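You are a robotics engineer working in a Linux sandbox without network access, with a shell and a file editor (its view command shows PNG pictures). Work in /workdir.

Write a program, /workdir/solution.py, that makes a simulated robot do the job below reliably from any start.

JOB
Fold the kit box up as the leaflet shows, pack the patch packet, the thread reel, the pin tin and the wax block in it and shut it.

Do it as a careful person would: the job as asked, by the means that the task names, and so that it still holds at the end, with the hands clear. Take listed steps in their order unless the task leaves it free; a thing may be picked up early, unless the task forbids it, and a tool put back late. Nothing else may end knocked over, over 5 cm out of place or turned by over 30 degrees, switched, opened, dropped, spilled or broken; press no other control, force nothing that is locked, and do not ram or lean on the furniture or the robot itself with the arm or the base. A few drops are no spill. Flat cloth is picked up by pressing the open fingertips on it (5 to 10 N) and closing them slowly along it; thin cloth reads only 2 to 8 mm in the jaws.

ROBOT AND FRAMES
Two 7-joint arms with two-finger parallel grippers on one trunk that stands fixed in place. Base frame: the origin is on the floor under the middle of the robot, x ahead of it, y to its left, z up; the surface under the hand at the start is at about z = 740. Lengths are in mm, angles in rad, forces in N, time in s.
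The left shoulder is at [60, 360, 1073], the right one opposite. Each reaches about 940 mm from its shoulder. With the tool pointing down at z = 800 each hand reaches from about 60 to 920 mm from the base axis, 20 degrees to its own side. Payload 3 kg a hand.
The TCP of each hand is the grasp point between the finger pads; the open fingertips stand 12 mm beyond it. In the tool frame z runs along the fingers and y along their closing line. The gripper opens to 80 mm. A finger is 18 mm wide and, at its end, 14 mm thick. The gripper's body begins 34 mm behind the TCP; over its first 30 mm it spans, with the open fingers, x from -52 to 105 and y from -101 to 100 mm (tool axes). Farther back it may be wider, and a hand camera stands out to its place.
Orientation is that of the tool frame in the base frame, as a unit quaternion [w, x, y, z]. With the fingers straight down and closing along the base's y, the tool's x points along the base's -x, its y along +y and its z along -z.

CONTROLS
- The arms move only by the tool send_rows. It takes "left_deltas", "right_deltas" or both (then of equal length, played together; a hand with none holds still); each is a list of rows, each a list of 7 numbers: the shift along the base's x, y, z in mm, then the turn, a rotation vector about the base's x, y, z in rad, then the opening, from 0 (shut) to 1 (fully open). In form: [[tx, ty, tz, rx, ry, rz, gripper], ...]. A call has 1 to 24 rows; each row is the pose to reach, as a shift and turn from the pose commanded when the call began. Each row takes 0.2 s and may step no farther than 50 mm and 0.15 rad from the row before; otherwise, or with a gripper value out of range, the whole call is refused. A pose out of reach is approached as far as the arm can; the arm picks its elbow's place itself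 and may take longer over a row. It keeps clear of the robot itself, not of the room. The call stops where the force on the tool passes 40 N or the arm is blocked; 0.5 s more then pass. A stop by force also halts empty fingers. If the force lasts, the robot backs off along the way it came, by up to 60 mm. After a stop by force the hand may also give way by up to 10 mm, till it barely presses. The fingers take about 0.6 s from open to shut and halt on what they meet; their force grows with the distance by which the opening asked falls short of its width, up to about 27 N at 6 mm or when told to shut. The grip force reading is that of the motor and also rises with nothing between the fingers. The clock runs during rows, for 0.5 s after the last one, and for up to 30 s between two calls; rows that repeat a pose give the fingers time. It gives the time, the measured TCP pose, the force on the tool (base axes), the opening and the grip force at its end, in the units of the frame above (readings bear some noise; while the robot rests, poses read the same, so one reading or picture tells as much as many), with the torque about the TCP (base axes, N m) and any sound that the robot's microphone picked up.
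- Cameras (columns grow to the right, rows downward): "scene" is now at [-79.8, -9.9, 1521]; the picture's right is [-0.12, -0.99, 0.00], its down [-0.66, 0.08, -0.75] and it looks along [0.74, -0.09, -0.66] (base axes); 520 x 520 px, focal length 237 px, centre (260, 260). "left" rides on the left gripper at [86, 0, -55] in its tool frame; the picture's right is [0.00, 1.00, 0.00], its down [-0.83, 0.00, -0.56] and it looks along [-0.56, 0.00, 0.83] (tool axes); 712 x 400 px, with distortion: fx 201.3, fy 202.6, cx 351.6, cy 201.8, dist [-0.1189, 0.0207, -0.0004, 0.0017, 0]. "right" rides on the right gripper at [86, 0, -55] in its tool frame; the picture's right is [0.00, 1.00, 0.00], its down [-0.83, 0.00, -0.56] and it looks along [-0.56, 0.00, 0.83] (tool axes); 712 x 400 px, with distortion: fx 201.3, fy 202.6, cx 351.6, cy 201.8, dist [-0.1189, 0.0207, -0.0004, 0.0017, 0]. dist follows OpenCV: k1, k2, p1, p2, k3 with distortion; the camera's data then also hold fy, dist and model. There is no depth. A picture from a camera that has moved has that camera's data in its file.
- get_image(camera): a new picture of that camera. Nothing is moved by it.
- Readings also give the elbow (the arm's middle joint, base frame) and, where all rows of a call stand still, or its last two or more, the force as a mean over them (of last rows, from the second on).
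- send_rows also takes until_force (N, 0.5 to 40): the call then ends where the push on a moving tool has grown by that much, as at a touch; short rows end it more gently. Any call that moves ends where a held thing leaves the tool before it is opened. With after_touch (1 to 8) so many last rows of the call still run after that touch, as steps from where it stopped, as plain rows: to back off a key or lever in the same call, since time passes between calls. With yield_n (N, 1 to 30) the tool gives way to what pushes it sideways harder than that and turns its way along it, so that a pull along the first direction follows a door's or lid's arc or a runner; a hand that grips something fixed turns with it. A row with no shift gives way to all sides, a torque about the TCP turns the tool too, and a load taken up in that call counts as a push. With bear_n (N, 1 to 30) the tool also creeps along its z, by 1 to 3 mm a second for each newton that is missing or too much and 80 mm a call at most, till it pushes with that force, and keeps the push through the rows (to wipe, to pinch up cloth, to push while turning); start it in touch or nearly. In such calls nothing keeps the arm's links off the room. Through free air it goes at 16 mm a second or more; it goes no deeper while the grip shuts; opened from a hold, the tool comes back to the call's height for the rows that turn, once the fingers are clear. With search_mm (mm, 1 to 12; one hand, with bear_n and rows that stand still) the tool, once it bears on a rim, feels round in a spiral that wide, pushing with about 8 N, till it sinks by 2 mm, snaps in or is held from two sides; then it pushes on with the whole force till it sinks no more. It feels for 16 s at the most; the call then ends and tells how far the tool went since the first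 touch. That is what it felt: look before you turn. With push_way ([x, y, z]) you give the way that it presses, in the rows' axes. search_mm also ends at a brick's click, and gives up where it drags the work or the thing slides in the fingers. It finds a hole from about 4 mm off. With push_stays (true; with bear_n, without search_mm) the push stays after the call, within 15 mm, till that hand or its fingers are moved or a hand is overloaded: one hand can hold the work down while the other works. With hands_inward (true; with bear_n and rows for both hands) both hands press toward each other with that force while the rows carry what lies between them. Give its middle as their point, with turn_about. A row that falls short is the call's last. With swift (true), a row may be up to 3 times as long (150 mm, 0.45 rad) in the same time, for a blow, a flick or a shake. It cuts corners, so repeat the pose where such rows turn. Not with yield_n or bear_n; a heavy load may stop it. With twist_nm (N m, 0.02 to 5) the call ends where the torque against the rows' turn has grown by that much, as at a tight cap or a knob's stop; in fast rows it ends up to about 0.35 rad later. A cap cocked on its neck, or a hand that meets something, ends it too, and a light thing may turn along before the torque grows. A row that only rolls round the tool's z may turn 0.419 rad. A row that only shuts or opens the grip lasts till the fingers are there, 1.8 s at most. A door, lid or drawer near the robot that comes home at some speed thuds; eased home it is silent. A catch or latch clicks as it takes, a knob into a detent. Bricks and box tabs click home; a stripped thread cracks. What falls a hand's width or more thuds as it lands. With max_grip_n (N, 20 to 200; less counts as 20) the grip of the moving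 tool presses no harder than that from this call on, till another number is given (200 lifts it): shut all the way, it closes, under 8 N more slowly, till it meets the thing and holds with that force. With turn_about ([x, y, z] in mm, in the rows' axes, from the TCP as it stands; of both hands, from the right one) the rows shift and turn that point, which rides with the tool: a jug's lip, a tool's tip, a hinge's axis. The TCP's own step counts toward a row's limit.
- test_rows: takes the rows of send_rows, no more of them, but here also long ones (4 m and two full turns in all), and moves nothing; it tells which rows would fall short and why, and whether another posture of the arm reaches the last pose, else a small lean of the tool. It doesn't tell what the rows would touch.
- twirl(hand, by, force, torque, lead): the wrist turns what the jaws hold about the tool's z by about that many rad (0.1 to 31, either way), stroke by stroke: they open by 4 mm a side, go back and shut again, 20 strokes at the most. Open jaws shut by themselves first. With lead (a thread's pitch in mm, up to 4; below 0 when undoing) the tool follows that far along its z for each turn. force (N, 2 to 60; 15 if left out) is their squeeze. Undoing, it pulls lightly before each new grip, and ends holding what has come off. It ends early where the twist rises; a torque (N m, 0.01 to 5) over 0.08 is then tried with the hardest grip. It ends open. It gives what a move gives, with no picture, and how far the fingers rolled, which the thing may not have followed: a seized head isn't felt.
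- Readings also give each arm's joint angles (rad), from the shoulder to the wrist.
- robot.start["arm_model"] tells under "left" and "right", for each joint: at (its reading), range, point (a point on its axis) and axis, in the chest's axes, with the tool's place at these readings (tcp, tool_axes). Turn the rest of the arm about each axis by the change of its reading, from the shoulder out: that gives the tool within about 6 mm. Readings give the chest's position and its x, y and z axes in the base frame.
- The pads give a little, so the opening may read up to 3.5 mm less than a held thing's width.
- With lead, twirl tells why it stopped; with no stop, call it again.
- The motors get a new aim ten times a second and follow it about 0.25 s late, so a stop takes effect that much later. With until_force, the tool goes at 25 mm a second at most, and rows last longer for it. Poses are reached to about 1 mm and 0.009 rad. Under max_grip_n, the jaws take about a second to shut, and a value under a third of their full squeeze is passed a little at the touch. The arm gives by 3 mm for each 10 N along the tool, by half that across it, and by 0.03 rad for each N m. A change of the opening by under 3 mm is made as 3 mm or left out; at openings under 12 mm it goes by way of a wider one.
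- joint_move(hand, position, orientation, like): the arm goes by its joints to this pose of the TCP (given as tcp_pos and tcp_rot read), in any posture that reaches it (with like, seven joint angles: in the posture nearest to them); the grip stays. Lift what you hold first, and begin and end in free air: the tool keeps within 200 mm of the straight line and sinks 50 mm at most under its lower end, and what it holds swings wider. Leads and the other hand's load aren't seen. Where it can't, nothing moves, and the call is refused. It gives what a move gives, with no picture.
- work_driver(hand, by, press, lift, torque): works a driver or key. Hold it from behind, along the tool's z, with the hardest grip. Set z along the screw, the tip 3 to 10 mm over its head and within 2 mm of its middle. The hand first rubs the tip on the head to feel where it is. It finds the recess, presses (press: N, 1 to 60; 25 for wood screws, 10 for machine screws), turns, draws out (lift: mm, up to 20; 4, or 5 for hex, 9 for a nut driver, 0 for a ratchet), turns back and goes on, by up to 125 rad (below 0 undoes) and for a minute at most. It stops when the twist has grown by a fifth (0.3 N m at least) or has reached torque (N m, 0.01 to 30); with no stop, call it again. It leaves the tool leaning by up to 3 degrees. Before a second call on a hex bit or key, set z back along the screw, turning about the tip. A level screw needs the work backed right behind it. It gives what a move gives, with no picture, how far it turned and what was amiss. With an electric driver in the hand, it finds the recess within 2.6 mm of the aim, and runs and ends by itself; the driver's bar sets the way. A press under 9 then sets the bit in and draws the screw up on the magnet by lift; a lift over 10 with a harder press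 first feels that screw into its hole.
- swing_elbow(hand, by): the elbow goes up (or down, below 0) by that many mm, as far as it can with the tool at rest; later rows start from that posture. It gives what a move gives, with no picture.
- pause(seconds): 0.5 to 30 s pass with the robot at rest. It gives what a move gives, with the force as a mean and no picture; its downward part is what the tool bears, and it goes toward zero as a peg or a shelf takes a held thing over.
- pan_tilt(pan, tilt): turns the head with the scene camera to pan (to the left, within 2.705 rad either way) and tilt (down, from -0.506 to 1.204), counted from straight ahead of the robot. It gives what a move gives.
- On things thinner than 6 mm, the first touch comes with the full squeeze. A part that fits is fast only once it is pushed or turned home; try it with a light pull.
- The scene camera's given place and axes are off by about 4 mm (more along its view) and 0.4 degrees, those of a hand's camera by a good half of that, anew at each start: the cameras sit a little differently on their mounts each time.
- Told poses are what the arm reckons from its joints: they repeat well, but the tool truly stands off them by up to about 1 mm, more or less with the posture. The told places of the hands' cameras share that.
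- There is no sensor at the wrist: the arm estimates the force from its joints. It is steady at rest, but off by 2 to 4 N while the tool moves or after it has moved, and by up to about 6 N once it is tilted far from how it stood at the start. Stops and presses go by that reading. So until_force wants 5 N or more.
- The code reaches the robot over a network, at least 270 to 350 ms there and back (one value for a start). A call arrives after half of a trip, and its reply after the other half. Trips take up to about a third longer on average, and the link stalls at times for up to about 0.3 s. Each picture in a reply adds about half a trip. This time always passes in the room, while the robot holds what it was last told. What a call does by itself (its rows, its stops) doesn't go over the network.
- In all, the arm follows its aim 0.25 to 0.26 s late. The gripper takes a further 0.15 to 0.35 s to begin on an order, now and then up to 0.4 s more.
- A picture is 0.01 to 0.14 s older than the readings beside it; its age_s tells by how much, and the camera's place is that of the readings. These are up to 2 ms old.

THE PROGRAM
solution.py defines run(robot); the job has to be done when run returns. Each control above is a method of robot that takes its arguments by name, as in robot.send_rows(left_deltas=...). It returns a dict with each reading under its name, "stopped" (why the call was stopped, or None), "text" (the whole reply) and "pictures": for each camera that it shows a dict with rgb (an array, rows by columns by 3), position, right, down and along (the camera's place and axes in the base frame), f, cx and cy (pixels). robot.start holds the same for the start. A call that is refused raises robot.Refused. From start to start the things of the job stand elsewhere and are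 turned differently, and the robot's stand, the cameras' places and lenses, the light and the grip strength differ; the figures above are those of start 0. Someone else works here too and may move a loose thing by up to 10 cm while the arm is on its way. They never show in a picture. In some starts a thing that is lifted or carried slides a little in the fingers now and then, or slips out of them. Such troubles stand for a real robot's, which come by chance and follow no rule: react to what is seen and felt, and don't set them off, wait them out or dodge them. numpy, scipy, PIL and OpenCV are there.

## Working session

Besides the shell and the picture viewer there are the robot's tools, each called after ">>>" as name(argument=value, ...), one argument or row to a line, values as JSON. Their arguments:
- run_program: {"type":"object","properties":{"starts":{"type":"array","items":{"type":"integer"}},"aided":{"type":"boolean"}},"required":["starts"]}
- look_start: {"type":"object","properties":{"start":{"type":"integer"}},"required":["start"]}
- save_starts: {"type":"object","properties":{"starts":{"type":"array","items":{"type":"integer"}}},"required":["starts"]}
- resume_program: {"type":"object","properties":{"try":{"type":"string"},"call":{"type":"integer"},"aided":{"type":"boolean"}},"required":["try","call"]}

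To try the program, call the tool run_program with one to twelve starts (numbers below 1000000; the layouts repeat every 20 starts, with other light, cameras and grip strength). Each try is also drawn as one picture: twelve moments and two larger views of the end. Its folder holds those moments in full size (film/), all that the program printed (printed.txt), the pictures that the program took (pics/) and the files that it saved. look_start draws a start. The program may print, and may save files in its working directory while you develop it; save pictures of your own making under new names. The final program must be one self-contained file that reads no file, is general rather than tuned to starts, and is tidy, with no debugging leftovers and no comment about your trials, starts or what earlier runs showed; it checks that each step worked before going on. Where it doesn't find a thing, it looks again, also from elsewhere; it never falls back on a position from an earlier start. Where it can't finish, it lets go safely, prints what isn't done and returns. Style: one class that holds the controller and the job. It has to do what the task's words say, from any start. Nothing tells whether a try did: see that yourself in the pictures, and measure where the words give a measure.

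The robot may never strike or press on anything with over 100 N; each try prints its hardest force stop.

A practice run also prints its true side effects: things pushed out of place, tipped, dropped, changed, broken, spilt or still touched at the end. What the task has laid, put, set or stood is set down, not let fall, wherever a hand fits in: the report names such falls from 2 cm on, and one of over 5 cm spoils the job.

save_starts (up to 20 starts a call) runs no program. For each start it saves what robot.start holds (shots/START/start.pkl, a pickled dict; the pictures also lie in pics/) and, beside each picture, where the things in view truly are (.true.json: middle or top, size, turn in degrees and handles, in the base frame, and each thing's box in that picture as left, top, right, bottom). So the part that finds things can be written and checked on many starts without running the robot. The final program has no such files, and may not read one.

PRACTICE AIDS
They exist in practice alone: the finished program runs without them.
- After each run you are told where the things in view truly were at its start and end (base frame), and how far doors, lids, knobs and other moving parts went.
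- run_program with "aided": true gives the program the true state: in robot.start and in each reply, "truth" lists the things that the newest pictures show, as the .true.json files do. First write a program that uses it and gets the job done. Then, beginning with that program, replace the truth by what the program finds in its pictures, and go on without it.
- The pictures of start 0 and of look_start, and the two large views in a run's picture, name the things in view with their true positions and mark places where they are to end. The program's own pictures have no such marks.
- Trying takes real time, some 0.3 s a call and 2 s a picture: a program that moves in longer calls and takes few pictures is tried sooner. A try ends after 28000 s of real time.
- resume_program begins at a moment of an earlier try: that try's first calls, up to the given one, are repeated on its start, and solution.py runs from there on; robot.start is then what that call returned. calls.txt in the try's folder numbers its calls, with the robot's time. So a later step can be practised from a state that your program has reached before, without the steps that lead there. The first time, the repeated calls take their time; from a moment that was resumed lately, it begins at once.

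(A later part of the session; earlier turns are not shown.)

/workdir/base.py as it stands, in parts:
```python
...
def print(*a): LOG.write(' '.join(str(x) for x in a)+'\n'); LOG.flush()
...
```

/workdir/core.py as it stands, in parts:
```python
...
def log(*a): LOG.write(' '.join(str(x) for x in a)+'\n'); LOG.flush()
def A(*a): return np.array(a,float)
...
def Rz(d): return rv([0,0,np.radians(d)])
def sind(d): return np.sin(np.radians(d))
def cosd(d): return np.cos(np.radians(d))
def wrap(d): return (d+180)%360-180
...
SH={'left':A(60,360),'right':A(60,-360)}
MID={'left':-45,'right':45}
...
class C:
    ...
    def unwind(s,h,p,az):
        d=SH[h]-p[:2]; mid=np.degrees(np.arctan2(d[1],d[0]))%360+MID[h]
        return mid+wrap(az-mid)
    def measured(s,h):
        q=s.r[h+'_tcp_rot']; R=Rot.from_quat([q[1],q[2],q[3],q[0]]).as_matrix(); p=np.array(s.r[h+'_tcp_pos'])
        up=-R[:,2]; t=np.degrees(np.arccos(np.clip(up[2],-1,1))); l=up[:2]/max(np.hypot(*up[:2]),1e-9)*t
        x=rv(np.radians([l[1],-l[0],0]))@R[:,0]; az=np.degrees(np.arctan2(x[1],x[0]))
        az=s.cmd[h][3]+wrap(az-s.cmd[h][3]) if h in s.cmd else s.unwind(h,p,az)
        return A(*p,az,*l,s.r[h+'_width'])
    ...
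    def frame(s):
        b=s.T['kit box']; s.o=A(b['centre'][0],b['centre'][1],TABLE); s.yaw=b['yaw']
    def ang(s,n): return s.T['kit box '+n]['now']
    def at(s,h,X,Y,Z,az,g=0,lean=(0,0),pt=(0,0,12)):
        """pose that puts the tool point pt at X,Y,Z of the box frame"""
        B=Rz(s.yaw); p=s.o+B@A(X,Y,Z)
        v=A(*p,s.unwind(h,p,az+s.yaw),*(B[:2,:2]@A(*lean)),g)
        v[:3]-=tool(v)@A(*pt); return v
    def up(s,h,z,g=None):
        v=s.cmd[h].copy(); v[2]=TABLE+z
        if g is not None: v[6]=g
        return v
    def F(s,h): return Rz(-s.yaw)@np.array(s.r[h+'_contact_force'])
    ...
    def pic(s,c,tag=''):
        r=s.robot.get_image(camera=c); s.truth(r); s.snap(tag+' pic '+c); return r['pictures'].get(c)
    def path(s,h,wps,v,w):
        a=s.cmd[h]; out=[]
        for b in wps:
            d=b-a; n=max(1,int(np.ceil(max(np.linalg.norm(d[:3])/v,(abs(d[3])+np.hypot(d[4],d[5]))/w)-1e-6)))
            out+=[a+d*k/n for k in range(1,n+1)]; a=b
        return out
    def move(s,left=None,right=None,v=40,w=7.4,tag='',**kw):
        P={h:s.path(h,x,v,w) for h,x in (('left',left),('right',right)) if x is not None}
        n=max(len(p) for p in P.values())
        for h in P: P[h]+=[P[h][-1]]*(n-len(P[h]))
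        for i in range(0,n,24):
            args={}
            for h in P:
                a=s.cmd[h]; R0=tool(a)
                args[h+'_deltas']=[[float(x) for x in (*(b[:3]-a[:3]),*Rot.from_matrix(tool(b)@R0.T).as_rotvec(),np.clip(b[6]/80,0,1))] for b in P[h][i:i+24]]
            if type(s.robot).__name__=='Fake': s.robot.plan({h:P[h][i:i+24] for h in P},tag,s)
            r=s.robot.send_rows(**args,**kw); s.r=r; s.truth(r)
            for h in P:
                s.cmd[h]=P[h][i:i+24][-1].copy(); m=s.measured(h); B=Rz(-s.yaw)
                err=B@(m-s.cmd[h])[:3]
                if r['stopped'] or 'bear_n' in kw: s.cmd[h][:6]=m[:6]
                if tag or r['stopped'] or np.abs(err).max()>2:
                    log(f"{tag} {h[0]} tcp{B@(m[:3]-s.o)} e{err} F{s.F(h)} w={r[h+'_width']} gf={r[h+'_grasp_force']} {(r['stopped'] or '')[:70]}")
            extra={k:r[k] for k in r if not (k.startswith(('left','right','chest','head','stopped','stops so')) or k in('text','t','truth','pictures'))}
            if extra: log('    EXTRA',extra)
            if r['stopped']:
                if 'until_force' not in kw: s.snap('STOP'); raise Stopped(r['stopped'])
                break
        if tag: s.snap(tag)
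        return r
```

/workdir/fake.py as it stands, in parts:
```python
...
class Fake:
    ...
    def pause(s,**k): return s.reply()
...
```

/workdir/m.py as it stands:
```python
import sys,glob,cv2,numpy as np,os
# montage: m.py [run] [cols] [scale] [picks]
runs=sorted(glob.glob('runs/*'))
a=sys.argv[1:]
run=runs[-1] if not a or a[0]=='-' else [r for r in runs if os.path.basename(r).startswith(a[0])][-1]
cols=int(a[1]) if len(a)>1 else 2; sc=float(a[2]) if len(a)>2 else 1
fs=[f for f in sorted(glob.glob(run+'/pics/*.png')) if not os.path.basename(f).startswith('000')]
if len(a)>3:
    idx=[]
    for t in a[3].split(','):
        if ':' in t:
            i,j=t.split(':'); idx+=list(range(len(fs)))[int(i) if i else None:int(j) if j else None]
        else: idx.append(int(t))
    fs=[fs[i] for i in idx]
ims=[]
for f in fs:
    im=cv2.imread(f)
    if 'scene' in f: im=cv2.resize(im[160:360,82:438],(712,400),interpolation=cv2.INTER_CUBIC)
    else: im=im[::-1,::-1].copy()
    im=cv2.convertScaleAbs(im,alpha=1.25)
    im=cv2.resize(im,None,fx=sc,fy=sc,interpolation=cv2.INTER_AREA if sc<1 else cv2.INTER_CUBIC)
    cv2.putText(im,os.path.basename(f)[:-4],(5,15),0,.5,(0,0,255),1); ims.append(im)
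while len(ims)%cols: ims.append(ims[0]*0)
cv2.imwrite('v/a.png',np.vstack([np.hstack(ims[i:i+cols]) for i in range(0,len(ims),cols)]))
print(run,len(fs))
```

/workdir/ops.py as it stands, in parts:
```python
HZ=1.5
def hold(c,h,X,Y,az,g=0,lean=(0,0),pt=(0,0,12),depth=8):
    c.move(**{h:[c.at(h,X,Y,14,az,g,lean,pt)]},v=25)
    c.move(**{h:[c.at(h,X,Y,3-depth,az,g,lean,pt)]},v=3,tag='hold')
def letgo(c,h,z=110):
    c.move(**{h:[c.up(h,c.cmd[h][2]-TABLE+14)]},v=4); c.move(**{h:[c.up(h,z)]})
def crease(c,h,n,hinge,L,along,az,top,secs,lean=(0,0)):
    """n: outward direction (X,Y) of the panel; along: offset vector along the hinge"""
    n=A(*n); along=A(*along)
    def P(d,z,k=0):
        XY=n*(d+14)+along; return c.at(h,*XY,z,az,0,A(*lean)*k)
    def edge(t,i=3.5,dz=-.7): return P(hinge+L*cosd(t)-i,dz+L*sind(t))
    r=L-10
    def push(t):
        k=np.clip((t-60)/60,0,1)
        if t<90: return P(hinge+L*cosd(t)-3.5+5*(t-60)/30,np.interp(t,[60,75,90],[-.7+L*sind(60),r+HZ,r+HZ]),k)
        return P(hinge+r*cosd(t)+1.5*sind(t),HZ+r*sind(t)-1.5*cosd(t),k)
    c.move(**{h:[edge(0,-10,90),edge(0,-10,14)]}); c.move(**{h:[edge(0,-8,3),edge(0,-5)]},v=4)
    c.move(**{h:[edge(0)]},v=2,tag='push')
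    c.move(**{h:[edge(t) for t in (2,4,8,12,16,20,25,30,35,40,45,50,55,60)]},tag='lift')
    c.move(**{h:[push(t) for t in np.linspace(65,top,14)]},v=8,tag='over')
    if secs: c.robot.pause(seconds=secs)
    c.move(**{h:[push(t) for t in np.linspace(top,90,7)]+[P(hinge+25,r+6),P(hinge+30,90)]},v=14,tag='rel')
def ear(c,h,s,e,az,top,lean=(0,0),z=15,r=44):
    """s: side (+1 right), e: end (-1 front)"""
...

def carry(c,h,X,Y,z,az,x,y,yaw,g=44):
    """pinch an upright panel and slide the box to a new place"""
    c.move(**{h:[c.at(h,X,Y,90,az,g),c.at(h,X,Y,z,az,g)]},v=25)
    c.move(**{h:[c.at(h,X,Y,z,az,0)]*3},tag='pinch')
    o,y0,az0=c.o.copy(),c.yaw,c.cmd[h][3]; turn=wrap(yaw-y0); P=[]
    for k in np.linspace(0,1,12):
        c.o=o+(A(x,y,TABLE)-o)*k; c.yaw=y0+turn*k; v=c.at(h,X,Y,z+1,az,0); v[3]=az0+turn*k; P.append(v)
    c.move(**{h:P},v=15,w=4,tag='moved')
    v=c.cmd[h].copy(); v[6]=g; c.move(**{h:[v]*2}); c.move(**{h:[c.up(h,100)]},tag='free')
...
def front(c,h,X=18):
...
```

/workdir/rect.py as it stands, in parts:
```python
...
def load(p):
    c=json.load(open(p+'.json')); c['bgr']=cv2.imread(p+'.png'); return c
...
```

```bash
cd /workdir && python3 - <<'E'
s=open('ops.py').read()
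a=s.index('def crease'); b=s.index('def ear')
s=s[:a]+'''def best(c,h,X,Y,az):
    """az or az+180, whichever suits the wrist"""
    p=c.at(h,X,Y,0,az)[:2]; d=SH[h]-p; mid=np.degrees(np.arctan2(d[1],d[0]))+MID[h]
    return az if abs(wrap(az+c.yaw-mid))<=90 else az+180
def crease(c,h,n,hinge,L,along,az,top,secs=0,lean=(0,0),flat=True):
    """n: outward direction (X,Y) of the panel; along: offset vector along the hinge"""
    n=A(*n); along=A(*along)
    def P(d,z,k=0):
        XY=n*(d+14)+along; return c.at(h,*XY,z,az,0,A(*lean)*k)
    def edge(t,i=3.5,dz=-.7): return P(hinge+L*cosd(t)-i,dz+L*sind(t))
    r=L-10
    def push(t):
        k=np.clip((t-60)/60,0,1)
        if t<=90: return P(hinge+L*cosd(t)+1.5*sind(t),HZ+L*sind(t)-10,k)
        return P(hinge+r*cosd(t)+1.5*sind(t),HZ+r*sind(t)-1.5*cosd(t),k)
    if flat:
        c.move(**{h:[edge(0,-10,90),edge(0,-10,14)]}); c.move(**{h:[edge(0,-8,3),edge(0,-5)]},v=4)
        c.move(**{h:[edge(0)]},v=2,tag='push')
        c.move(**{h:[edge(t) for t in (2,4,8,12,16,20,25,30,35,40,45,50,55,60)]},tag='lift'); t0=75
    else:
        c.move(**{h:[P(hinge+L+8,90),P(hinge+L+8,14)]}); t0=25
    c.move(**{h:[push(t) for t in np.arange(top,t0,-7)[::-1]]},v=8,tag='over')
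    if secs: c.robot.pause(seconds=secs)
    c.move(**{h:[push(t) for t in np.arange(top,85,-10)]+[P(hinge+25,r),P(hinge+45,r),P(hinge+45,90)]},v=14,tag='rel')
'''+s[b:]
a=s.index('def carry'); b=s.index("    o,y0,az0")
s=s[:a]+'''def pinch(c,h,X,Y,z,az,out):
    c.move(**{h:[c.at(h,X+out,Y,90,az,80),c.at(h,X+out,Y,z,az,80)]},v=25)
    c.move(**{h:[c.at(h,X+out*k,Y,z,az,80*k) for k in np.linspace(1,0,8)]+[c.at(h,X,Y,z,az,0)]*2},tag='pinch')
def carry(c,h,X,Y,z,az,x,y,yaw,g=80):
    """slide the box to a new place by a pinched upright panel"""
'''+s[b:]
open('ops.py','w').write(s)
E
cat > e1.py <<'E'
def first(c):
    e=-1 if np.linalg.norm(c.at('left',86,-55,0,0)[:2]-SH['left'])<755 else 1
    aw=180+e*-90; ah=best(c,'right',0,-105*e,0)
    if e>0: aw=90
    else: aw=270
    c.move(right=[c.at('right',0,-105*e,130,ah,80)],left=[c.at('left',160,55*e,130,aw)])
    c.pic('left'); c.frame()
    hold(c,'right',0,-105*e,ah,80,depth=8)
    crease(c,'left',(1,0),86.5,51.3,(0,55*e),aw,100)
    pinch(c,'left',86.5,55*e,22,aw,16)
    letgo(c,'right',150); c.move(right=[A(450,-420,950,c.unwind('right',A(450,-420),180),0,0,80)])
    carry(c,'left',86.5,55*e,22,aw,500,-150,180)
    if type(c.robot).__name__=='Fake': c.robot.box=[500,-150,180]
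def run(robot):
    c=C(robot); c.frame(); first(c)
    if 'FIRST' in globals(): return
    c.move(left=[c.at('left',0,-90,130,270)]); c.move(right=[c.at('right',0,105,130,0,80)])
    c.pic('left'); c.frame()
    hold(c,'right',0,105,0,80,depth=8)
    crease(c,'left',(1,0),86.5,51.3,(0,-55),270,139,20,lean=(0,-6),flat=False)
    crease(c,'left',(-1,0),86.5,51.3,(0,-55),270,139,20,lean=(0,-6))
    for s in (-1,1):
        ear(c,'left',s,-1,270,140,lean=(0,-15))
    c.move(left=[c.at('left',0,-220,120,270),c.at('left',18,-220,120,360)])
    c.pic('left')
    letgo(c,'right',90); c.move(right=[c.at('right',-55,95,90,180,80)]); c.frame()
    hold(c,'right',-55,95,180,80,depth=8)
    front(c,'left')
    c.pic('left')
E
cat > fall.py <<'E'
import sys,os,json,numpy as np
from fake import *
os.makedirs('/tmp/fk',exist_ok=True); sys.path.insert(0,'/workdir'); os.chdir('/tmp/fk'); import solution
solution.FIRST=1
for s in range(20):
    t=[t for c in('scene','left','right') for t in json.load(open(f'/workdir/shots/{s}/pics/000_{c}.true.json'))['things'] if t['name']=='kit box'][0]
    r=Fake(solution,start=s,box=[*t['centre'][:2],t['yaw']]); solution.run(r); W=np.array([w for _,_,w in r.rep])
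    print(s,t['centre'][:2],t['yaw']%360,'hands %.0f arms %.0f ikerr %.1f lim %.2f q6 %.2f leaflet %.0f'%(W[:,0].min(),W[:,1].min(),W[:,2].max(),W[:,3].min(),W[:,4].min(),W[:,5].min()),W[:,0].argmin(),W[:,1].argmin())
E
cat core.py ops.py e1.py > solution.py; python3 fall.py;  python3 fake.py 539 -228 69 ; tail -30 /tmp/fk/log.txt | grep -E "^(roll|over|wall|squeeze)"
```

```text
0 [634.0, -253.0] 178.0 hands 25 arms -4 ikerr 0.2 lim 0.33 q6 0.40 leaflet 85 12 11
1 [678.0, -190.0] 176.0 hands 25 arms 13 ikerr 0.2 lim 0.33 q6 0.49 leaflet 52 12 11
2 [539.0, -228.0] 69.0 hands 25 arms -17 ikerr 0.3 lim 0.00 q6 0.44 leaflet 42 12 9
3 [643.0, -188.0] 155.0 hands 25 arms 34 ikerr 0.2 lim 0.33 q6 0.35 leaflet 100 12 12
4 [578.0, -199.0] 192.0 hands 25 arms -15 ikerr 0.1 lim 0.33 q6 0.35 leaflet 110 12 11
5 [634.0, -109.0] 186.0 hands 25 arms 6 ikerr 0.2 lim 0.33 q6 0.47 leaflet 73 12 11
6 [559.0, -195.0] 180.0 hands 25 arms 8 ikerr 0.2 lim 0.33 q6 0.27 leaflet 143 12 11
7 [437.0, -201.0] 181.0 hands 25 arms 0 ikerr 0.2 lim 0.25 q6 0.04 leaflet 237 12 11
8 [527.0, -164.0] 87.0 hands 25 arms 32 ikerr 0.2 lim 0.27 q6 0.11 leaflet 78 13 12
9 [620.0, -66.0] 185.0 hands 25 arms 11 ikerr 0.2 lim 0.33 q6 0.40 leaflet 86 12 11
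10 [600.0, -53.0] 161.0 hands 25 arms 34 ikerr 0.2 lim 0.33 q6 0.31 leaflet 137 12 12
11 [587.0, -146.0] 203.0 hands 25 arms -17 ikerr 0.1 lim 0.33 q6 0.42 leaflet 81 12 11
12 [591.0, -235.0] 127.0 hands 25 arms 34 ikerr 0.3 lim 0.33 q6 0.17 leaflet 112 12 12
13 [569.0, -270.0] 146.0 hands 25 arms 34 ikerr 0.3 lim 0.33 q6 0.17 leaflet 153 12 12
14 [567.0, -225.0] 155.0 hands 25 arms 34 ikerr 0.2 lim 0.33 q6 0.20 leaflet 162 12 12
15 [553.0, -28.0] 204.0 hands 25 arms -6 ikerr 0.2 lim 0.33 q6 0.36 leaflet 107 12 11
16 [520.0, -172.0] 214.0 hands 25 arms -31 ikerr 0.3 lim 0.33 q6 0.32 leaflet 111 12 2
17 [606.0, -115.0] 161.0 hands 25 arms 34 ikerr 0.2 lim 0.33 q6 0.33 leaflet 132 12 12
18 [564.0, -88.0] 155.0 hands 25 arms 34 ikerr 0.2 lim 0.33 q6 0.25 leaflet 140 12 12
19 [547.0, -131.0] 154.0 hands 25 arms 34 ikerr 0.2 lim 0.33 q6 0.19 leaflet 177 12 12
!! 1  r hands 53 arms 15 ikerr 0.0 lim 0.94 q6 0.46 leaflet 53
!! 2 hold r hands 82 arms 15 ikerr 0.0 lim 0.99 q6 0.43 leaflet 42
!! 3  l hands 54 arms 16 ikerr 0.0 lim 0.98 q6 0.58 leaflet 42
!! 6 lift l hands 32 arms 5 ikerr 0.0 lim 0.94 q6 0.58 leaflet 42
!! 7 over l hands 26 arms -12 ikerr 0.0 lim 0.98 q6 0.66 leaflet 42
!! 8 rel l hands 26 arms -12 ikerr 0.1 lim 0.98 q6 0.64 leaflet 42
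!! 9  l hands 26 arms -18 ikerr 0.0 lim 0.94 q6 0.65 leaflet 42
!! 10 pinch l hands 25 arms -5 ikerr 0.0 lim 0.92 q6 0.65 leaflet 42
!! 11  r hands 25 arms -5 ikerr 0.0 lim 0.99 q6 0.44 leaflet 44
!! 12  r hands 25 arms -4 ikerr 0.0 lim 0.94 q6 0.51 leaflet 68
!! 15 moved l hands 113 arms 64 ikerr 0.2 lim 0.00 q6 0.59 leaflet 237
!! 16  l hands 113 arms 64 ikerr 0.2 lim 0.00 q6 0.88 leaflet 237
!! 17 free l hands 70 arms 60 ikerr 0.3 lim 0.00 q6 0.94 leaflet 255
!! 18  l hands 78 arms 66 ikerr 0.1 lim 0.06 q6 0.72 leaflet 230
!! 52 over100 l hands 18 arms 23 ikerr 0.3 lim 0.97 q6 0.39 leaflet 104
!! 53 over120 l hands 10 arms 19 ikerr 0.1 lim 1.05 q6 0.58 leaflet 104
!! 54 over140 l hands 9 arms 19 ikerr 0.0 lim 1.03 q6 0.60 leaflet 104
!! 55 over155 l hands 9 arms 19 ikerr 0.0 lim 1.02 q6 0.58 leaflet 104
!! 56 squeeze l hands 9 arms 20 ikerr 0.0 lim 1.00 q6 0.56 leaflet 104
!! 57 rel l hands 10 arms 22 ikerr 0.0 lim 1.01 q6 0.56 leaflet 104
roll 57.724996192908144 39.7906551299538
roll l tcp[  18.  -109.6   62.2] e[ 0. -0. -0.] F[0. 0. 0.] w=39.7906551299538 gf=0 
wall l tcp[ 18.  -76.   71.3] e[ 0. -0. -0.] F[0. 0. 0.] w=38.07585840937512 gf=0 
over80 l tcp[ 18.  -70.8  67.1] e[ 0. -0. -0.] F[0. 0. 0.] w=37.89780241361582 gf=0 
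over100 l tcp[ 18.  -67.1  61.6] e[0. 0. 0.] F[0. 0. 0.] w=36.60801278551264 gf=0 
over120 l tcp[ 18.  -66.   53.8] e[ 0. -0.  0.] F[0. 0. 0.] w=34.17818332984386 gf=0 
over140 l tcp[ 18.  -68.4  43.2] e[ 0. -0.  0.] F[0. 0. 0.] w=29.344049791874355 gf=0 
over155 l tcp[ 18.  -71.4  36.1] e[ 0. -0.  0.] F[0. 0. 0.] w=23.460690231814482 gf=0 
squeeze l tcp[ 18.  -78.3  26. ] e[ 0.  0. -0.] F[0. 0. 0.] w=0.0 gf=0 
```

>>> run_program(
  starts=[10],
  aided=true,
)

```text
start 10: the program ran to its end; ended at 191 s after 64 calls; force stops 0; side effects: kit box is still touched; kit box lid is still touched; picture: runs/016_start10/film.png
truly, at the start (base frame, mm): kit box middle [600.0, -53.0, 741.0], turned 161.0 degrees; patch packet middle [672.0, 293.0, 750.0], turned 21.0 degrees; kit box inside top [599.0, -55.0, 743.0], turned 161.0 degrees; thread reel middle [442.0, 164.0, 754.0], turned -60.0 degrees; pin tin middle [540.0, 354.0, 749.0], turned -16.0 degrees; wax block middle [595.0, 202.0, 749.0], turned -26.0 degrees; kit box left back ear middle [671.0, -191.0, 741.0], turned to 0.0 degrees (shut 90.0, open 0.0); kit box back wall middle [565.0, -155.0, 741.0], turned to -0.0 degrees (shut 90.0, open 0.0); kit box left lid wing middle [627.0, -287.0, 741.0], turned to 0.0 degrees (shut 90.0, open 0.0); kit box left side middle [706.0, -90.0, 741.0], turned to 0.0 degrees (shut 90.0, open 0.0); kit box lid middle [532.0, -251.0, 741.0], turned to 0.0 degrees (shut 90.0, open 0.0); kit box right front ear middle [529.0, 85.0, 741.0], turned to -0.0 degrees (shut 90.0, open 0.0); kit box right back ear middle [459.0, -118.0, 741.0], turned to 0.0 degrees (shut 90.0, open 0.0); box leaflet middle [894.0, -45.0, 873.0], turned -88.0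 degrees; kit box right lid wing middle [435.0, -221.0, 741.0], turned to 0.0 degrees (shut 90.0, open 0.0); kit box left front ear middle [741.0, 12.0, 741.0], turned to -0.0 degrees (shut 90.0, open 0.0)
truly, at the end (base frame, mm): kit box middle [602.0, -52.0, 741.0], turned 161.0 degrees; patch packet middle [672.0, 293.0, 750.0], turned 21.0 degrees; kit box inside top [602.0, -54.0, 743.0], turned 161.0 degrees; thread reel middle [442.0, 164.0, 754.0], turned -60.0 degrees; pin tin middle [540.0, 354.0, 749.0], turned -16.0 degrees; wax block middle [595.0, 202.0, 749.0], turned -26.0 degrees; kit box back wall middle [567.0, -153.0, 741.0], turned to -0.0 degrees (shut 90.0, open 0.0); kit box left back ear middle [673.0, -190.0, 742.0], turned to 0.5 degrees (shut 90.0, open 0.0); kit box left side middle [708.0, -89.0, 742.0], turned to 0.0 degrees (shut 90.0, open 0.0); kit box left lid wing middle [628.0, -286.0, 742.0], turned to 0.0 degrees (shut 90.0, open 0.0); kit box lid middle [533.0, -250.0, 741.0], turned to 0.0 degrees (shut 90.0, open 0.0); kit box right back ear middle [461.0, -116.0, 742.0], turned to 0.1 degrees (shut 90.0, open 0.0); kit box front wall middle [637.0, 49.0, 742.0], turned to 0.0 degrees (shut 90.0, open 0.0); kit box right side middle [496.0, -15.0, 742.0], turned to 0.0 degrees (shut 90.0, open 0.0); kit box right lid wing middle [436.0, -219.0, 742.0], turned to 0.0 degrees (shut 90.0, open 0.0); kit box wall top middle [647.0, 76.0, 742.0], turned to -0.0 degrees (shut 90.0, open 0.0)
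truly, parts that move: kit box left back ear turns from 90 (shut) to 0 (open) degrees: 0 at the start, 0 to 0.6 on the way, 0.5 at the end; kit box back wall turns from 90 (shut) to 0 (open) degrees: -0 at the start, -0 to -0 on the way, -0 at the end; kit box left lid wing turns from 90 (shut) to 0 (open) degrees: 0 at the start, 0 to 0 on the way, 0 at the end; kit box left side turns from 90 (shut) to 0 (open) degrees: 0 at the start, 0 to 0 on the way, 0 at the end; kit box lid turns from 90 (shut) to 0 (open) degrees: 0 at the start, 0 to 0 on the way, 0 at the end; kit box right front ear turns from 90 (shut) to 0 (open) degrees: -0 at the start, -0 to -0 on the way, 0 at the end; kit box right back ear turns from 90 (shut) to 0 (open) degrees: 0 at the start, 0 to 0.1 on the way, 0.1 at the end; kit box right lid wing turns from 90 (shut) to 0 (open) degrees: 0 at the start, 0 to 0 on the way, 0 at the end
```

```bash
cd /workdir && ./L && python3 m.py - 3 0.66
```

```text
 # 0 pic left box[600, -53] y161.0
hold r tcp[-0.4 104.9 15.1] e[-0.4 -0.1 8.1] F[2.6 6.3 18.8] w=80.1 # 1 hold box[600, -53] y161.0
push l tcp[150.2 -55.4 12. ] e[1.9 -0.4 0.7] F[8.1 0. 4.8] # 2 push box[601, -53] y161.0
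lift l tcp[123.3 -55.8 56. ] e[0.6 -0.8 0.3] F[0.7 1.4 -2.5] # 3 lift box[602, -53] y161.0
over l tcp[95.7 -55.3 55. ] e[0.9 -0.3 0.6] F[0. 2. -0.8] # 4 over box[602, -53] y161.0
rel l tcp[146.4 -55.4 102.1] e[0.9 -0.4 0.1] F[2.6 1.6 -2.9] # 5 rel box[602, -53] y161.0
pinch l tcp[86.9 -54.7 34.2] e[0.4 0.3 0.2] F[3.4 -0.7 -1.9] # 6 pinch box[602, -53] y161.0
moved l tcp[86.4 -55.3 35.1] e[-0.1 -0.3 0.1] F[-0.7 -1.1 -1.7] # 7 moved box[601, -53] y161.0
free l tcp[87. -55.8 100. ] e[0.5 -0.8 0. ] F[1.4 -2. -2.4] w=79.7 # 8 free box[601, -53] y161.0
 # 9 pic left box[601, -53] y161.0
hold r tcp[-0.4 106.2 15.1] e[-0.4 1.2 8.1] F[4.8 6.2 21.1] w=79.9 # 10 hold box[601, -53] y161.0
over l tcp[70.9 -56.2 41.6] e[0.5 0.1 -0.1] F[2.2 -0.8 -2.8] # 11 over box[601, -53] y161.0
rel l tcp[146. -55.5 102.8] e[0.5 -0.5 0.8] F[0.1 -0.3 -3. ] # 12 rel box[602, -52] y161.0
 l tcp[-145.1 -55.1 101.8] e[16.7 -0.1 75.8] F[0.8 0.8 -2. ] l tcp[-140.3 -54.8 87.7] e[16.5 0.2 76.4] F[0.8 -0.4 -1.3] push l tcp[-132. -55.3 87.8] e[16.3 -0.3 76.5] F[-0.8 0.5 -1.7] # 13 push box[602, -52] y161.0
lift l tcp[-106.3 -55.3 132. ] e[16.4 -0.3 76.3] F[0.3 -1.5 0. ] # 14 lift box[602, -52] y161.0
over l tcp[-53.8 -56.2 117.5] e[16.5 0.1 75.8] F[1.9 -0.8 -1. ] # 15 over box[602, -52] y161.0
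rel l tcp[-128.7 -55.4 177.8] e[16.8 -0.4 75.8] F[0.2 0.4 -2.4] # 16 rel box[602, -52] y161.0
 l tcp[-110.6 -106.2 103.6] e[17.1 -0.2 76.6] F[1.8 -1. -0.2] ear l tcp[-30.2 -59.7 102.5] e[16.7 -0.4 75.9] F[-0.6 -1. -1.5] # 17 ear box[602, -52] y161.0
rel l tcp[-45.7 -117.5 178.3] e[16.9 0.5 76.3] F[-0.1 0.3 -3.9] # 18 rel box[602, -52] y161.0
 l tcp[144.2 -106.2 103.4] e[16.5 -0.2 76.4] F[1.6 -1. -1.6] ear l tcp[63.6 -59.4 102.8] e[16.7 -0.2 76.2] F[0. -0.4 -3.9] # 19 ear box[602, -52] y161.0
rel l tcp[79.2 -118. 178. ] e[16.6 -0.1 76. ] F[-1.6 -1.9 -2.3] # 20 rel box[602, -52] y161.0
 l tcp[34.6 -219.8 208.3] e[16.6 0.2 76.3] F[1.5 -0. -0.9] # 21 pic left box[602, -52] y161.0
hold r tcp[-55.3 94.5 15.5] e[-0.3 -0.5 8.5] F[1.1 4.3 18.9] w=79.7 # 22 hold box[602, -52] y161.0
 l tcp[34.9 -211.8 102.2] e[16.9 -0.3 76.2] F[1.9 -1.3 -1. ] l tcp[34.7 -206.1 87.7] e[16.7 0.4 76.4] F[1.2 -1.2 0.9] push l tcp[34.7 -198. 87.3] e[16.7 0. 76. ] F[2. -2.3 -1.2] # 23 push box[602, -52] y161.0
lift l tcp[34.2 -134.2 171.4] e[16.2 -0.2 76.6] F[1.8 -0.9 -2. ] # 24 lift box[602, -52] y161.0
 # 25 pic scene box[602, -52] y161.0
roll 57.724996192908165 39.7906551299538roll l tcp[34.9 -110.2 139.2] e[16.9 -0.5 77. ] F[-3.3 3.2 -2.3] w=40.0 # 26 roll box[602, -52] y161.0
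wall l tcp[34.7 -75.9 147.8] e[16.7 0. 76.5] F[-1. -2.1 -4.9] w=37.1 # 27 wall box[602, -52] y161.0
over80 l tcp[34.5 -70.5 143. ] e[16.5 0.3 75.9] F[-0.5 -0.8 -4.3] w=37.1 # 28 over80 box[602, -52] y161.0
over100 l tcp[34.9 -67.4 137.8] e[16.9 -0.3 76.2] F[-0.2 -0.2 -2.7] w=37.1 # 29 over100 box[602, -52] y161.0
over120 l tcp[35.2 -65.8 130.1] e[17.2 0.2 76.3] F[0.2 -0. -0.7] w=34.0 # 30 over120 box[602, -52] y161.0
over140 l tcp[34.9 -67.9 119.7] e[16.9 0.5 76.5] F[-0.3 -0. -0.6] w=30.9 # 31 over140 box[602, -52] y161.0
over155 l tcp[35.3 -71.2 111.8] e[17.3 0.2 75.7] F[-1.4 -1.2 -1.7] w=23.0 # 32 over155 box[602, -52] y161.0
 # 33 pic left box[602, -52] y161.0
squeeze l tcp[34.9 -78.4 101.8] e[16.9 -0.1 75.8] F[-0.1 -0.4 -2.2] # 34 squeeze box[602, -52] y161.0
rel l tcp[35. -78.9 188.3] e[17. -0.6 76.3] F[2.9 0.8 -2.4] w=40.0 # 35 rel box[602, -52] y161.0
 # 36 pic left box[602, -52] y161.0
runs/016_start10 6
```

```bash
cd /workdir && cat > e2.py <<'E'
def run(robot):
    c=C(robot); c.frame(); h='right'; k='left'; Y=-55
    c.move(right=[c.at('right',0,105,130,0,80)],left=[c.at('left',160,-55,130,270)])
    hold(c,h,0,105,0,80,depth=10)
    def edge(t,i=3,dz=.5): return c.at(k,86.5+51.3*cosd(t)-i+14,Y,dz+51.3*sind(t),270)
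    def pad(t,i=3,dz=.5,roll=2.8): return c.at(k,86.5+51.3*cosd(t)-i,Y,dz+14*sind(roll)+51.3*sind(t),270,80,(roll,0),(0,-40,12))
    def note(out):
        e=Rz(-c.yaw)@(c.measured(k)-c.cmd[k])[:3]; F=c.F(k); b=c.T['kit box']; p=c.T['kit box right side']['centre']
        out.append(f"{c.ang('right side'):.1f}:e{e[0]:.1f},{e[2]:.1f} F{F[0]:.0f},{F[2]:.0f} x{p[0]:.0f}")
    c.move(left=[edge(0,-10,90),edge(0,-10,30)]); c.pic('left')
    for name,f,i in (('back',edge,3.5),('back',edge,6),('pad',pad,3.5)):
        c.move(left=[f(0,-10,30),f(0,-10,14)]); c.frame(); out=[]
        c.move(left=[f(0,-8,4),f(0,-5,-.7)],v=4); note(out); c.move(left=[f(0,i,-.7)],v=2); note(out)
        for t in (3,6,9,12,15,18):
            c.move(left=[f(t-1.5,i,-.7),f(t,i,-.7)]); note(out)
            if c.ang('right side')>10.5: break
        c.move(left=[f(t,-8,-.7)],v=4); note(out); log(name,i,' | '.join(out)); log('#')
E
sed -i 's/np.abs(err).max()>2:/np.abs(err).max()>8:/' core.py; cat core.py ops.py e2.py > solution.py
```

```text
(no output)
```

>>> run_program(
  starts=[10],
  aided=true,
)

```text
start 10: the program ran to its end; ended at 53 s after 35 calls; force stops 0; side effects: kit box is still touched; kit box lid is still touched; picture: runs/017_start10/film.png
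truly, at the start (base frame, mm): kit box middle [600.0, -53.0, 741.0], turned 161.0 degrees; patch packet middle [672.0, 293.0, 750.0], turned 21.0 degrees; kit box inside top [599.0, -55.0, 743.0], turned 161.0 degrees; thread reel middle [442.0, 164.0, 754.0], turned -60.0 degrees; pin tin middle [540.0, 354.0, 749.0], turned -16.0 degrees; wax block middle [595.0, 202.0, 749.0], turned -26.0 degrees; kit box left back ear middle [671.0, -191.0, 741.0], turned to 0.0 degrees (shut 90.0, open 0.0); kit box back wall middle [565.0, -155.0, 741.0], turned to -0.0 degrees (shut 90.0, open 0.0); kit box left lid wing middle [627.0, -287.0, 741.0], turned to 0.0 degrees (shut 90.0, open 0.0); kit box left side middle [706.0, -90.0, 741.0], turned to 0.0 degrees (shut 90.0, open 0.0); kit box lid middle [532.0, -251.0, 741.0], turned to 0.0 degrees (shut 90.0, open 0.0); kit box right front ear middle [529.0, 85.0, 741.0], turned to -0.0 degrees (shut 90.0, open 0.0); kit box right back ear middle [459.0, -118.0, 741.0], turned to 0.0 degrees (shut 90.0, open 0.0); box leaflet middle [894.0, -45.0, 873.0], turned -88.0 degrees; kit box right lid wing middle [435.0, -221.0, 741.0], turned to 0.0 degrees (shut 90.0, open 0.0); kit box left front ear middle [741.0, 12.0, 741.0], turned to -0.0 degrees (shut 90.0, open 0.0)
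truly, at the end (base frame, mm): kit box middle [605.0, -53.0, 741.0], turned 160.0 degrees; patch packet middle [672.0, 293.0, 750.0], turned 21.0 degrees; kit box inside top [605.0, -55.0, 743.0], turned 160.0 degrees; thread reel middle [442.0, 164.0, 754.0], turned -60.0 degrees; pin tin middle [540.0, 354.0, 749.0], turned -16.0 degrees; wax block middle [595.0, 202.0, 749.0], turned -26.0 degrees; kit box back wall middle [568.0, -154.0, 741.0], turned to -0.0 degrees (shut 90.0, open 0.0); kit box right front ear middle [537.0, 86.0, 742.0], turned to 0.0 degrees (shut 90.0, open 0.0); kit box right side middle [500.0, -15.0, 741.0], turned to -0.0 degrees (shut 90.0, open 0.0); kit box lid middle [533.0, -250.0, 741.0], turned to 0.0 degrees (shut 90.0, open 0.0); kit box left back ear middle [674.0, -192.0, 742.0], turned to 1.2 degrees (shut 90.0, open 0.0); kit box right back ear middle [463.0, -115.0, 742.0], turned to 0.5 degrees (shut 90.0, open 0.0); kit box front wall middle [642.0, 47.0, 742.0], turned to 0.0 degrees (shut 90.0, open 0.0); kit box wall top middle [652.0, 74.0, 742.0], turned to -0.0 degrees (shut 90.0, open 0.0); kit box left lid wing middle [628.0, -288.0, 742.0], turned to 0.1 degrees (shut 90.0, open 0.0); kit box right lid wing middle [437.0, -218.0, 742.0], turned to 0.0 degrees (shut 90.0, open 0.0)
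truly, parts that move: kit box left back ear turns from 90 (shut) to 0 (open) degrees: 0 at the start, 0 to 1.2 on the way, 1.2 at the end; kit box back wall turns from 90 (shut) to 0 (open) degrees: -0 at the start, -0 to 1.1 on the way, -0 at the end; kit box left lid wing turns from 90 (shut) to 0 (open) degrees: 0 at the start, 0 to 0.1 on the way, 0.1 at the end; kit box left side turns from 90 (shut) to 0 (open) degrees: 0 at the start, 0 to 0 on the way, 0 at the end; kit box lid turns from 90 (shut) to 0 (open) degrees: 0 at the start, 0 to 0 on the way, 0 at the end; kit box right front ear turns from 90 (shut) to 0 (open) degrees: -0 at the start, -0 to -0 on the way, 0 at the end; kit box right back ear turns from 90 (shut) to 0 (open) degrees: 0 at the start, 0 to 0.5 on the way, 0.5 at the end; kit box right lid wing turns from 90 (shut) to 0 (open) degrees: 0 at the start, 0 to 0 on the way, 0 at the end
```

```bash
cd /workdir && ./L; cat runs/010*/solution.py | tail -32
```

```text
hold r tcp[-0.4 105. 15. ] e[-0.4 -0. 10. ] F[4.9 5.7 21.4] w=79.9 # 0 hold box[600, -53] y161.0
 # 1 pic left box[600, -53] y161.0
back 3.5 0.0:e0.4,0.6 F2,2 x494 | 0.0:e2.4,0.6 F8,5 x494 | 1.7:e1.9,-0.6 F5,-0 x495 | 4.5:e1.9,-0.8 F4,-1 x495 | 6.2:e2,-1.5 F4,-2 x495 | 0.0:e0.4,0.9 F2,-0 x495 | 0.0:e0.7,-0.2 F2,-1 x495 | 0.0:e0.9,-0.1 F2,-1 x495 | 0.0:e0.7,0.8 F1,-1 x495#
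back 6 0.0:e0.9,0.5 F3,3 x495 | -0.0:e4.5,0.6 F12,4 x496 | 0.5:e2.8,-1.6 F7,-3 x497 | 4.0:e2.6,-1.3 F6,-4 x497 | 6.6:e2.8,-1.5 F5,-5 x497 | 8.8:e3.2,-1.9 F6,-6 x498 | 10.2:e3.2,-1.7 F6,-6 x498 | 11.2:e3.1,-2.6 F7,-6 x499 | 0.0:e0.6,0.5 F-0,-2 x498#
pad 3.5 0.0:e1,0.6 F2,1 x498 | -0.0:e3,0.3 F9,1 x499 | 1.2:e3,-1.2 F8,-1 x499 | 3.8:e3.2,-1.4 F7,-3 x499 | 6.5:e2.8,-2.0 F7,-4 x499 | 8.4:e3,-1.6 F7,-4 x500 | 9.6:e2.8,-2.3 F8,-4 x500 | -0.0:e1.2,0.3 F3,-2 x500 | -0.0:e1.2,1.0 F-0,-1 x500#
    Y=c.B@A(0,1,0)
    def lean(d): return rv(Y*np.radians(d))
    Rv=Rz(-3)@DOWN; Rs=Rz(87)@DOWN
    c.move(left=[(c.P(35,0,60),RH,0)],right=[(c.P(-170,0,120),Rv,0)])
    c.move(left=[(c.P(35,0,20),RH,0)])
    c.move(left=[(c.P(35,0,6),RH,0)],v=3,tag='hold')
    L=51.3; n=c.B@A(-1,0,0)
    def edge(th,intf,dz=.5):
        t=np.radians(th); return (c.P(-(86.5+L*np.cos(t)-intf)-14,0,12+dz+L*np.sin(t)),Rv,0)
    c.move(right=[edge(0,-8,30)]); c.pic('right'); c.frame()
    c.move(right=[edge(0,-8,5),edge(0,-6)],v=5)
    c.move(right=[edge(0,3)],v=2,tag='push')
    def rel(R,Z):
        p=c.B.T@(c.cmd['right'][0]-c.o)
        c.move(right=[(c.P(p[0]-5,0,p[2]),R,0),(c.P(-165,0,Z),R,0)],v=10); print('   ANG rel',c.ang('left side'))
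    for tt in ((2,4,8,12,16,20),(25,30),(35,40),(45,50)):
        c.move(right=[edge(t,3,.5) for t in tt],tag='lift'); print('   ANG',c.ang('left side'))
    rel(Rv,55)
    c.move(left=[(c.P(35,0,40),RH,0),(c.P(115,0,22),lean(15)@RH,0)],right=[(c.P(-165,0,60),Rs,0)],v=15)
    c.move(left=[(c.P(112,0,9),lean(15)@RH,0)],v=3,tag='hold')
    def e2(th):
        t=np.radians(th)
        if th<=90: return (c.P(-(86.5+L*np.cos(t)+1.5*np.sin(t)-1)-9,0,12+L*np.sin(t)-7),Rs,0)
        r=44
        return (c.P(-(86.5+r*np.cos(t)+1.5*np.sin(t))-9,0,12+1.5+r*np.sin(t)-1.5*np.cos(t)),Rs,0)
    for top in (70,90,90,110,130,150,170):
        a=c.ang('left side'); p=e2(a)[0]
        c.move(right=[(p+n*25,Rs,0)]+[e2(t) for t in np.linspace(a,top,int((top-a)/6)+2)],v=10,tag='push'); print('   ANG',top,c.ang('left side'))
        c.move(right=[e2(t) for t in np.linspace(top,max(25,top*.4),10)]+[(c.P(-165,0,50),Rs,0)],v=10); print('   ANG rel',c.ang('left side'))
        if top==90: robot.pause(seconds=10); c.pic('right')
    c.pic('right')
    robot.pause(seconds=30); c.pic('right')
```

```bash
cd /workdir
cat > e2.py <<'E'
def run(robot):
    c=C(robot); c.frame(); h='right'; k='left'
    def note(out,n):
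        e=Rz(-c.yaw)@(c.measured(k)-c.cmd[k])[:3]; F=c.F(k); p=c.T['kit box '+n]['centre']
        out.append(f"{c.ang(n):.1f}:e{e[0]:.1f},{e[2]:.1f} F{F[0]:.0f},{F[2]:.0f} H{c.F(h)[2]:.0f} x{p[0]:.0f}")
    for n,hinge,L,Y,Yh,az,off in (('right side',86.5,51.3,-35,25,0,9),('right lid wing',82,43,215,225,0,9)):
        def edge(t,i=3,dz=.5): return c.at(k,hinge+L*cosd(t)-i+off,Y,dz+L*sind(t),az)
        c.move(right=[c.at(h,-30,Yh,130,180,0)],left=[edge(0,-10,130)])
        hold(c,h,-30,Yh,180,0,depth=10)
        c.move(left=[edge(0,-10,30)]); c.pic('left'); c.frame(); out=[]
        c.move(left=[edge(0,-10,14)]); c.move(left=[edge(0,-8,4),edge(0,-5,-.7)],v=4); note(out,n)
        c.move(left=[edge(0,i,-.7) for i in (-2,1,4,6)]+[edge(t,7,-.7) for t in (2,5,8,12,16,20,25)]); note(out,n)
        c.move(left=[edge(t,i,0) for t,i in ((30,7),(35,6),(40,6),(45,5),(50,5),(55,4),(60,4))]); note(out,n)
        c.move(left=[edge(60,-5,0),edge(60,-45,0)],v=10); note(out,n); log(n,' | '.join(out)); log('#')
        c.move(left=[c.up(k,130)]); letgo(c,h,130)
E
cat core.py ops.py e2.py > solution.py; python3 fake.py 600 -53 161
```

```text
Traceback (most recent call last):
  File "/workdir/fake.py", line 36, in <module>
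    r=Fake(solution,box=[float(x) for x in sys.argv[1:4]]); solution.run(r); r.report(len(sys.argv)>4)
                                                            ~~~~~~~~~~~~^^^
  File "/workdir/solution.py", line 182, in run
    c.move(left=[edge(0,-10,14)]); c.move(left=[edge(0,-8,4),edge(0,-5,-.7)],v=4); note(out,n)
                                                                                   ~~~~^^^^^^^
  File "/workdir/solution.py", line 175, in note
    e=Rz(-c.yaw)@(c.measured(k)-c.cmd[k])[:3]; F=c.F(k); p=c.T['kit box '+n]['centre']
                                                           ~~~~~~~~~~~~~~~~~^^^^^^^^^^
KeyError: 'centre'
```

>>> run_program(
  starts=[10],
  aided=true,
)

```text
start 10: the program crashed; ended at 34 s after 17 calls; force stops 1, the hardest at 40 N; side effects: kit box lid is still touched; picture: runs/018_start10/film.png
truly, at the start (base frame, mm): kit box middle [600.0, -53.0, 741.0], turned 161.0 degrees; patch packet middle [672.0, 293.0, 750.0], turned 21.0 degrees; kit box inside top [599.0, -55.0, 743.0], turned 161.0 degrees; thread reel middle [442.0, 164.0, 754.0], turned -60.0 degrees; pin tin middle [540.0, 354.0, 749.0], turned -16.0 degrees; wax block middle [595.0, 202.0, 749.0], turned -26.0 degrees; kit box left back ear middle [671.0, -191.0, 741.0], turned to 0.0 degrees (shut 90.0, open 0.0); kit box back wall middle [565.0, -155.0, 741.0], turned to -0.0 degrees (shut 90.0, open 0.0); kit box left lid wing middle [627.0, -287.0, 741.0], turned to 0.0 degrees (shut 90.0, open 0.0); kit box left side middle [706.0, -90.0, 741.0], turned to 0.0 degrees (shut 90.0, open 0.0); kit box lid middle [532.0, -251.0, 741.0], turned to 0.0 degrees (shut 90.0, open 0.0); kit box right front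 ear middle [529.0, 85.0, 741.0], turned to -0.0 degrees (shut 90.0, open 0.0); kit box right back ear middle [459.0, -118.0, 741.0], turned to 0.0 degrees (shut 90.0, open 0.0); box leaflet middle [894.0, -45.0, 873.0], turned -88.0 degrees; kit box right lid wing middle [435.0, -221.0, 741.0], turned to 0.0 degrees (shut 90.0, open 0.0); kit box left front ear middle [741.0, 12.0, 741.0], turned to -0.0 degrees (shut 90.0, open 0.0)
truly, at the end (base frame, mm): kit box middle [602.0, -52.0, 742.0], turned 161.0 degrees; patch packet middle [672.0, 293.0, 750.0], turned 21.0 degrees; kit box inside top [601.0, -54.0, 743.0], turned 161.0 degrees; thread reel middle [442.0, 164.0, 754.0], turned -60.0 degrees; pin tin middle [540.0, 354.0, 749.0], turned -16.0 degrees; wax block middle [595.0, 202.0, 749.0], turned -26.0 degrees; kit box lid middle [533.0, -250.0, 741.0], turned to 0.0 degrees (shut 90.0, open 0.0); kit box right back ear middle [461.0, -116.0, 742.0], turned to 0.1 degrees (shut 90.0, open 0.0); kit box back wall middle [566.0, -154.0, 742.0], turned to -0.0 degrees (shut 90.0, open 0.0); kit box left lid wing middle [628.0, -287.0, 742.0], turned to 0.1 degrees (shut 90.0, open 0.0); kit box left back ear middle [672.0, -190.0, 742.0], turned to 0.0 degrees (shut 90.0, open 0.0); kit box right side middle [496.0, -15.0, 742.0], turned to 1.1 degrees (shut 90.0, open 0.0); kit box right lid wing middle [436.0, -219.0, 742.0], turned to 0.1 degrees (shut 90.0, open 0.0); kit box lid flap middle [501.0, -342.0, 742.0], turned to 0.0 degrees (shut 90.0, open 0.0); kit box left side middle [708.0, -89.0, 742.0], turned to 0.0 degrees (shut 90.0, open 0.0); kit box right front ear middle [532.0, 86.0, 742.0], turned to 0.0 degrees (shut 90.0, open 0.0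)
truly, parts that move: kit box left back ear turns from 90 (shut) to 0 (open) degrees: 0 at the start, 0 to 0 on the way, 0 at the end; kit box back wall turns from 90 (shut) to 0 (open) degrees: -0 at the start, -0 to -0 on the way, -0 at the end; kit box left lid wing turns from 90 (shut) to 0 (open) degrees: 0 at the start, 0 to 0.1 on the way, 0.1 at the end; kit box left side turns from 90 (shut) to 0 (open) degrees: 0 at the start, 0 to 0 on the way, 0 at the end; kit box lid turns from 90 (shut) to 0 (open) degrees: 0 at the start, 0 to 0.1 on the way, 0 at the end; kit box right front ear turns from 90 (shut) to 0 (open) degrees: -0 at the start, -0 to -0 on the way, 0 at the end; kit box right back ear turns from 90 (shut) to 0 (open) degrees: 0 at the start, 0 to 0.1 on the way, 0.1 at the end; kit box right lid wing turns from 90 (shut) to 0 (open) degrees: 0 at the start, 0 to 0.1 on the way, 0.1 at the end
Traceback (most recent call last):
  File "solution.py", line 181, in run
    c.move(left=[edge(0,-10,30)]); c.pic('left'); c.frame(); out=[]
    ~~~~~~^^^^^^^^^^^^^^^^^^^^^^^
  File "solution.py", line 85, in move
    if 'until_force' not in kw: s.snap('STOP'); raise Stopped(r['stopped'])
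                                                ^^^^^^^^^^^^^^^^^^^^^^^^^^^
<run_path>.Stopped: stopped in row 3 (right hand): the force on the tool passed its limit at 40 N (the readings are from after the stop); the commanded pose is now the measured one
```

```bash
cd /workdir && ./L
```

```text
hold r tcp[-30.8 24.8 15.2] e[-0.8 -0.2 10.2] F[2.4 5.5 22.8] # 0 hold box[600, -53] y161.0
 # 1 pic left box[601, -53] y161.0
 l tcp[174.4 -34.6 50.6] e[8.2 0.4 -5.8] F[0. 1.7 -0.5] right side 0.0:e1.5,0.4 F3,2 H23 x495 | 1.1:e0.1,0.4 F0,-3 H21 x498 | 1.1:e7.9,-5.9 F0,-1 H21 x498 | 1.1:e8.2,-5.8 F0,-1 H21 x498#
 l tcp[174.6 -35.3 124.2] e[8.4 -0.3 -5.8] F[0.2 0.1 -2.4] l tcp[162.1 93.1 130.5] e[18.1 -121.9 -11.5] F[0.8 -0.6 -1.1] r tcp[-29.8 159.2 138.7] e[0.2 -65.8 -3.3] F[-0.9 -1.1 0.5] r tcp[-29.9 158.1 22.3] e[0.1 -66.9 -3.7] F[-0.4 -1.3 1.3] hold r tcp[-29.8 158.3 14.8] e[0.2 -66.7 9.8] F[10.1 9.6 36. ] # 2 hold box[602, -53] y161.0
 l tcp[163.8 93.2 31. ] e[19.8 -121.8 -11. ] F[0.7 -0.5 -3.7] stopped in row 3 (right hand): the force on the tool passed its limit # 3 STOP box[602, -52] y161.0
```

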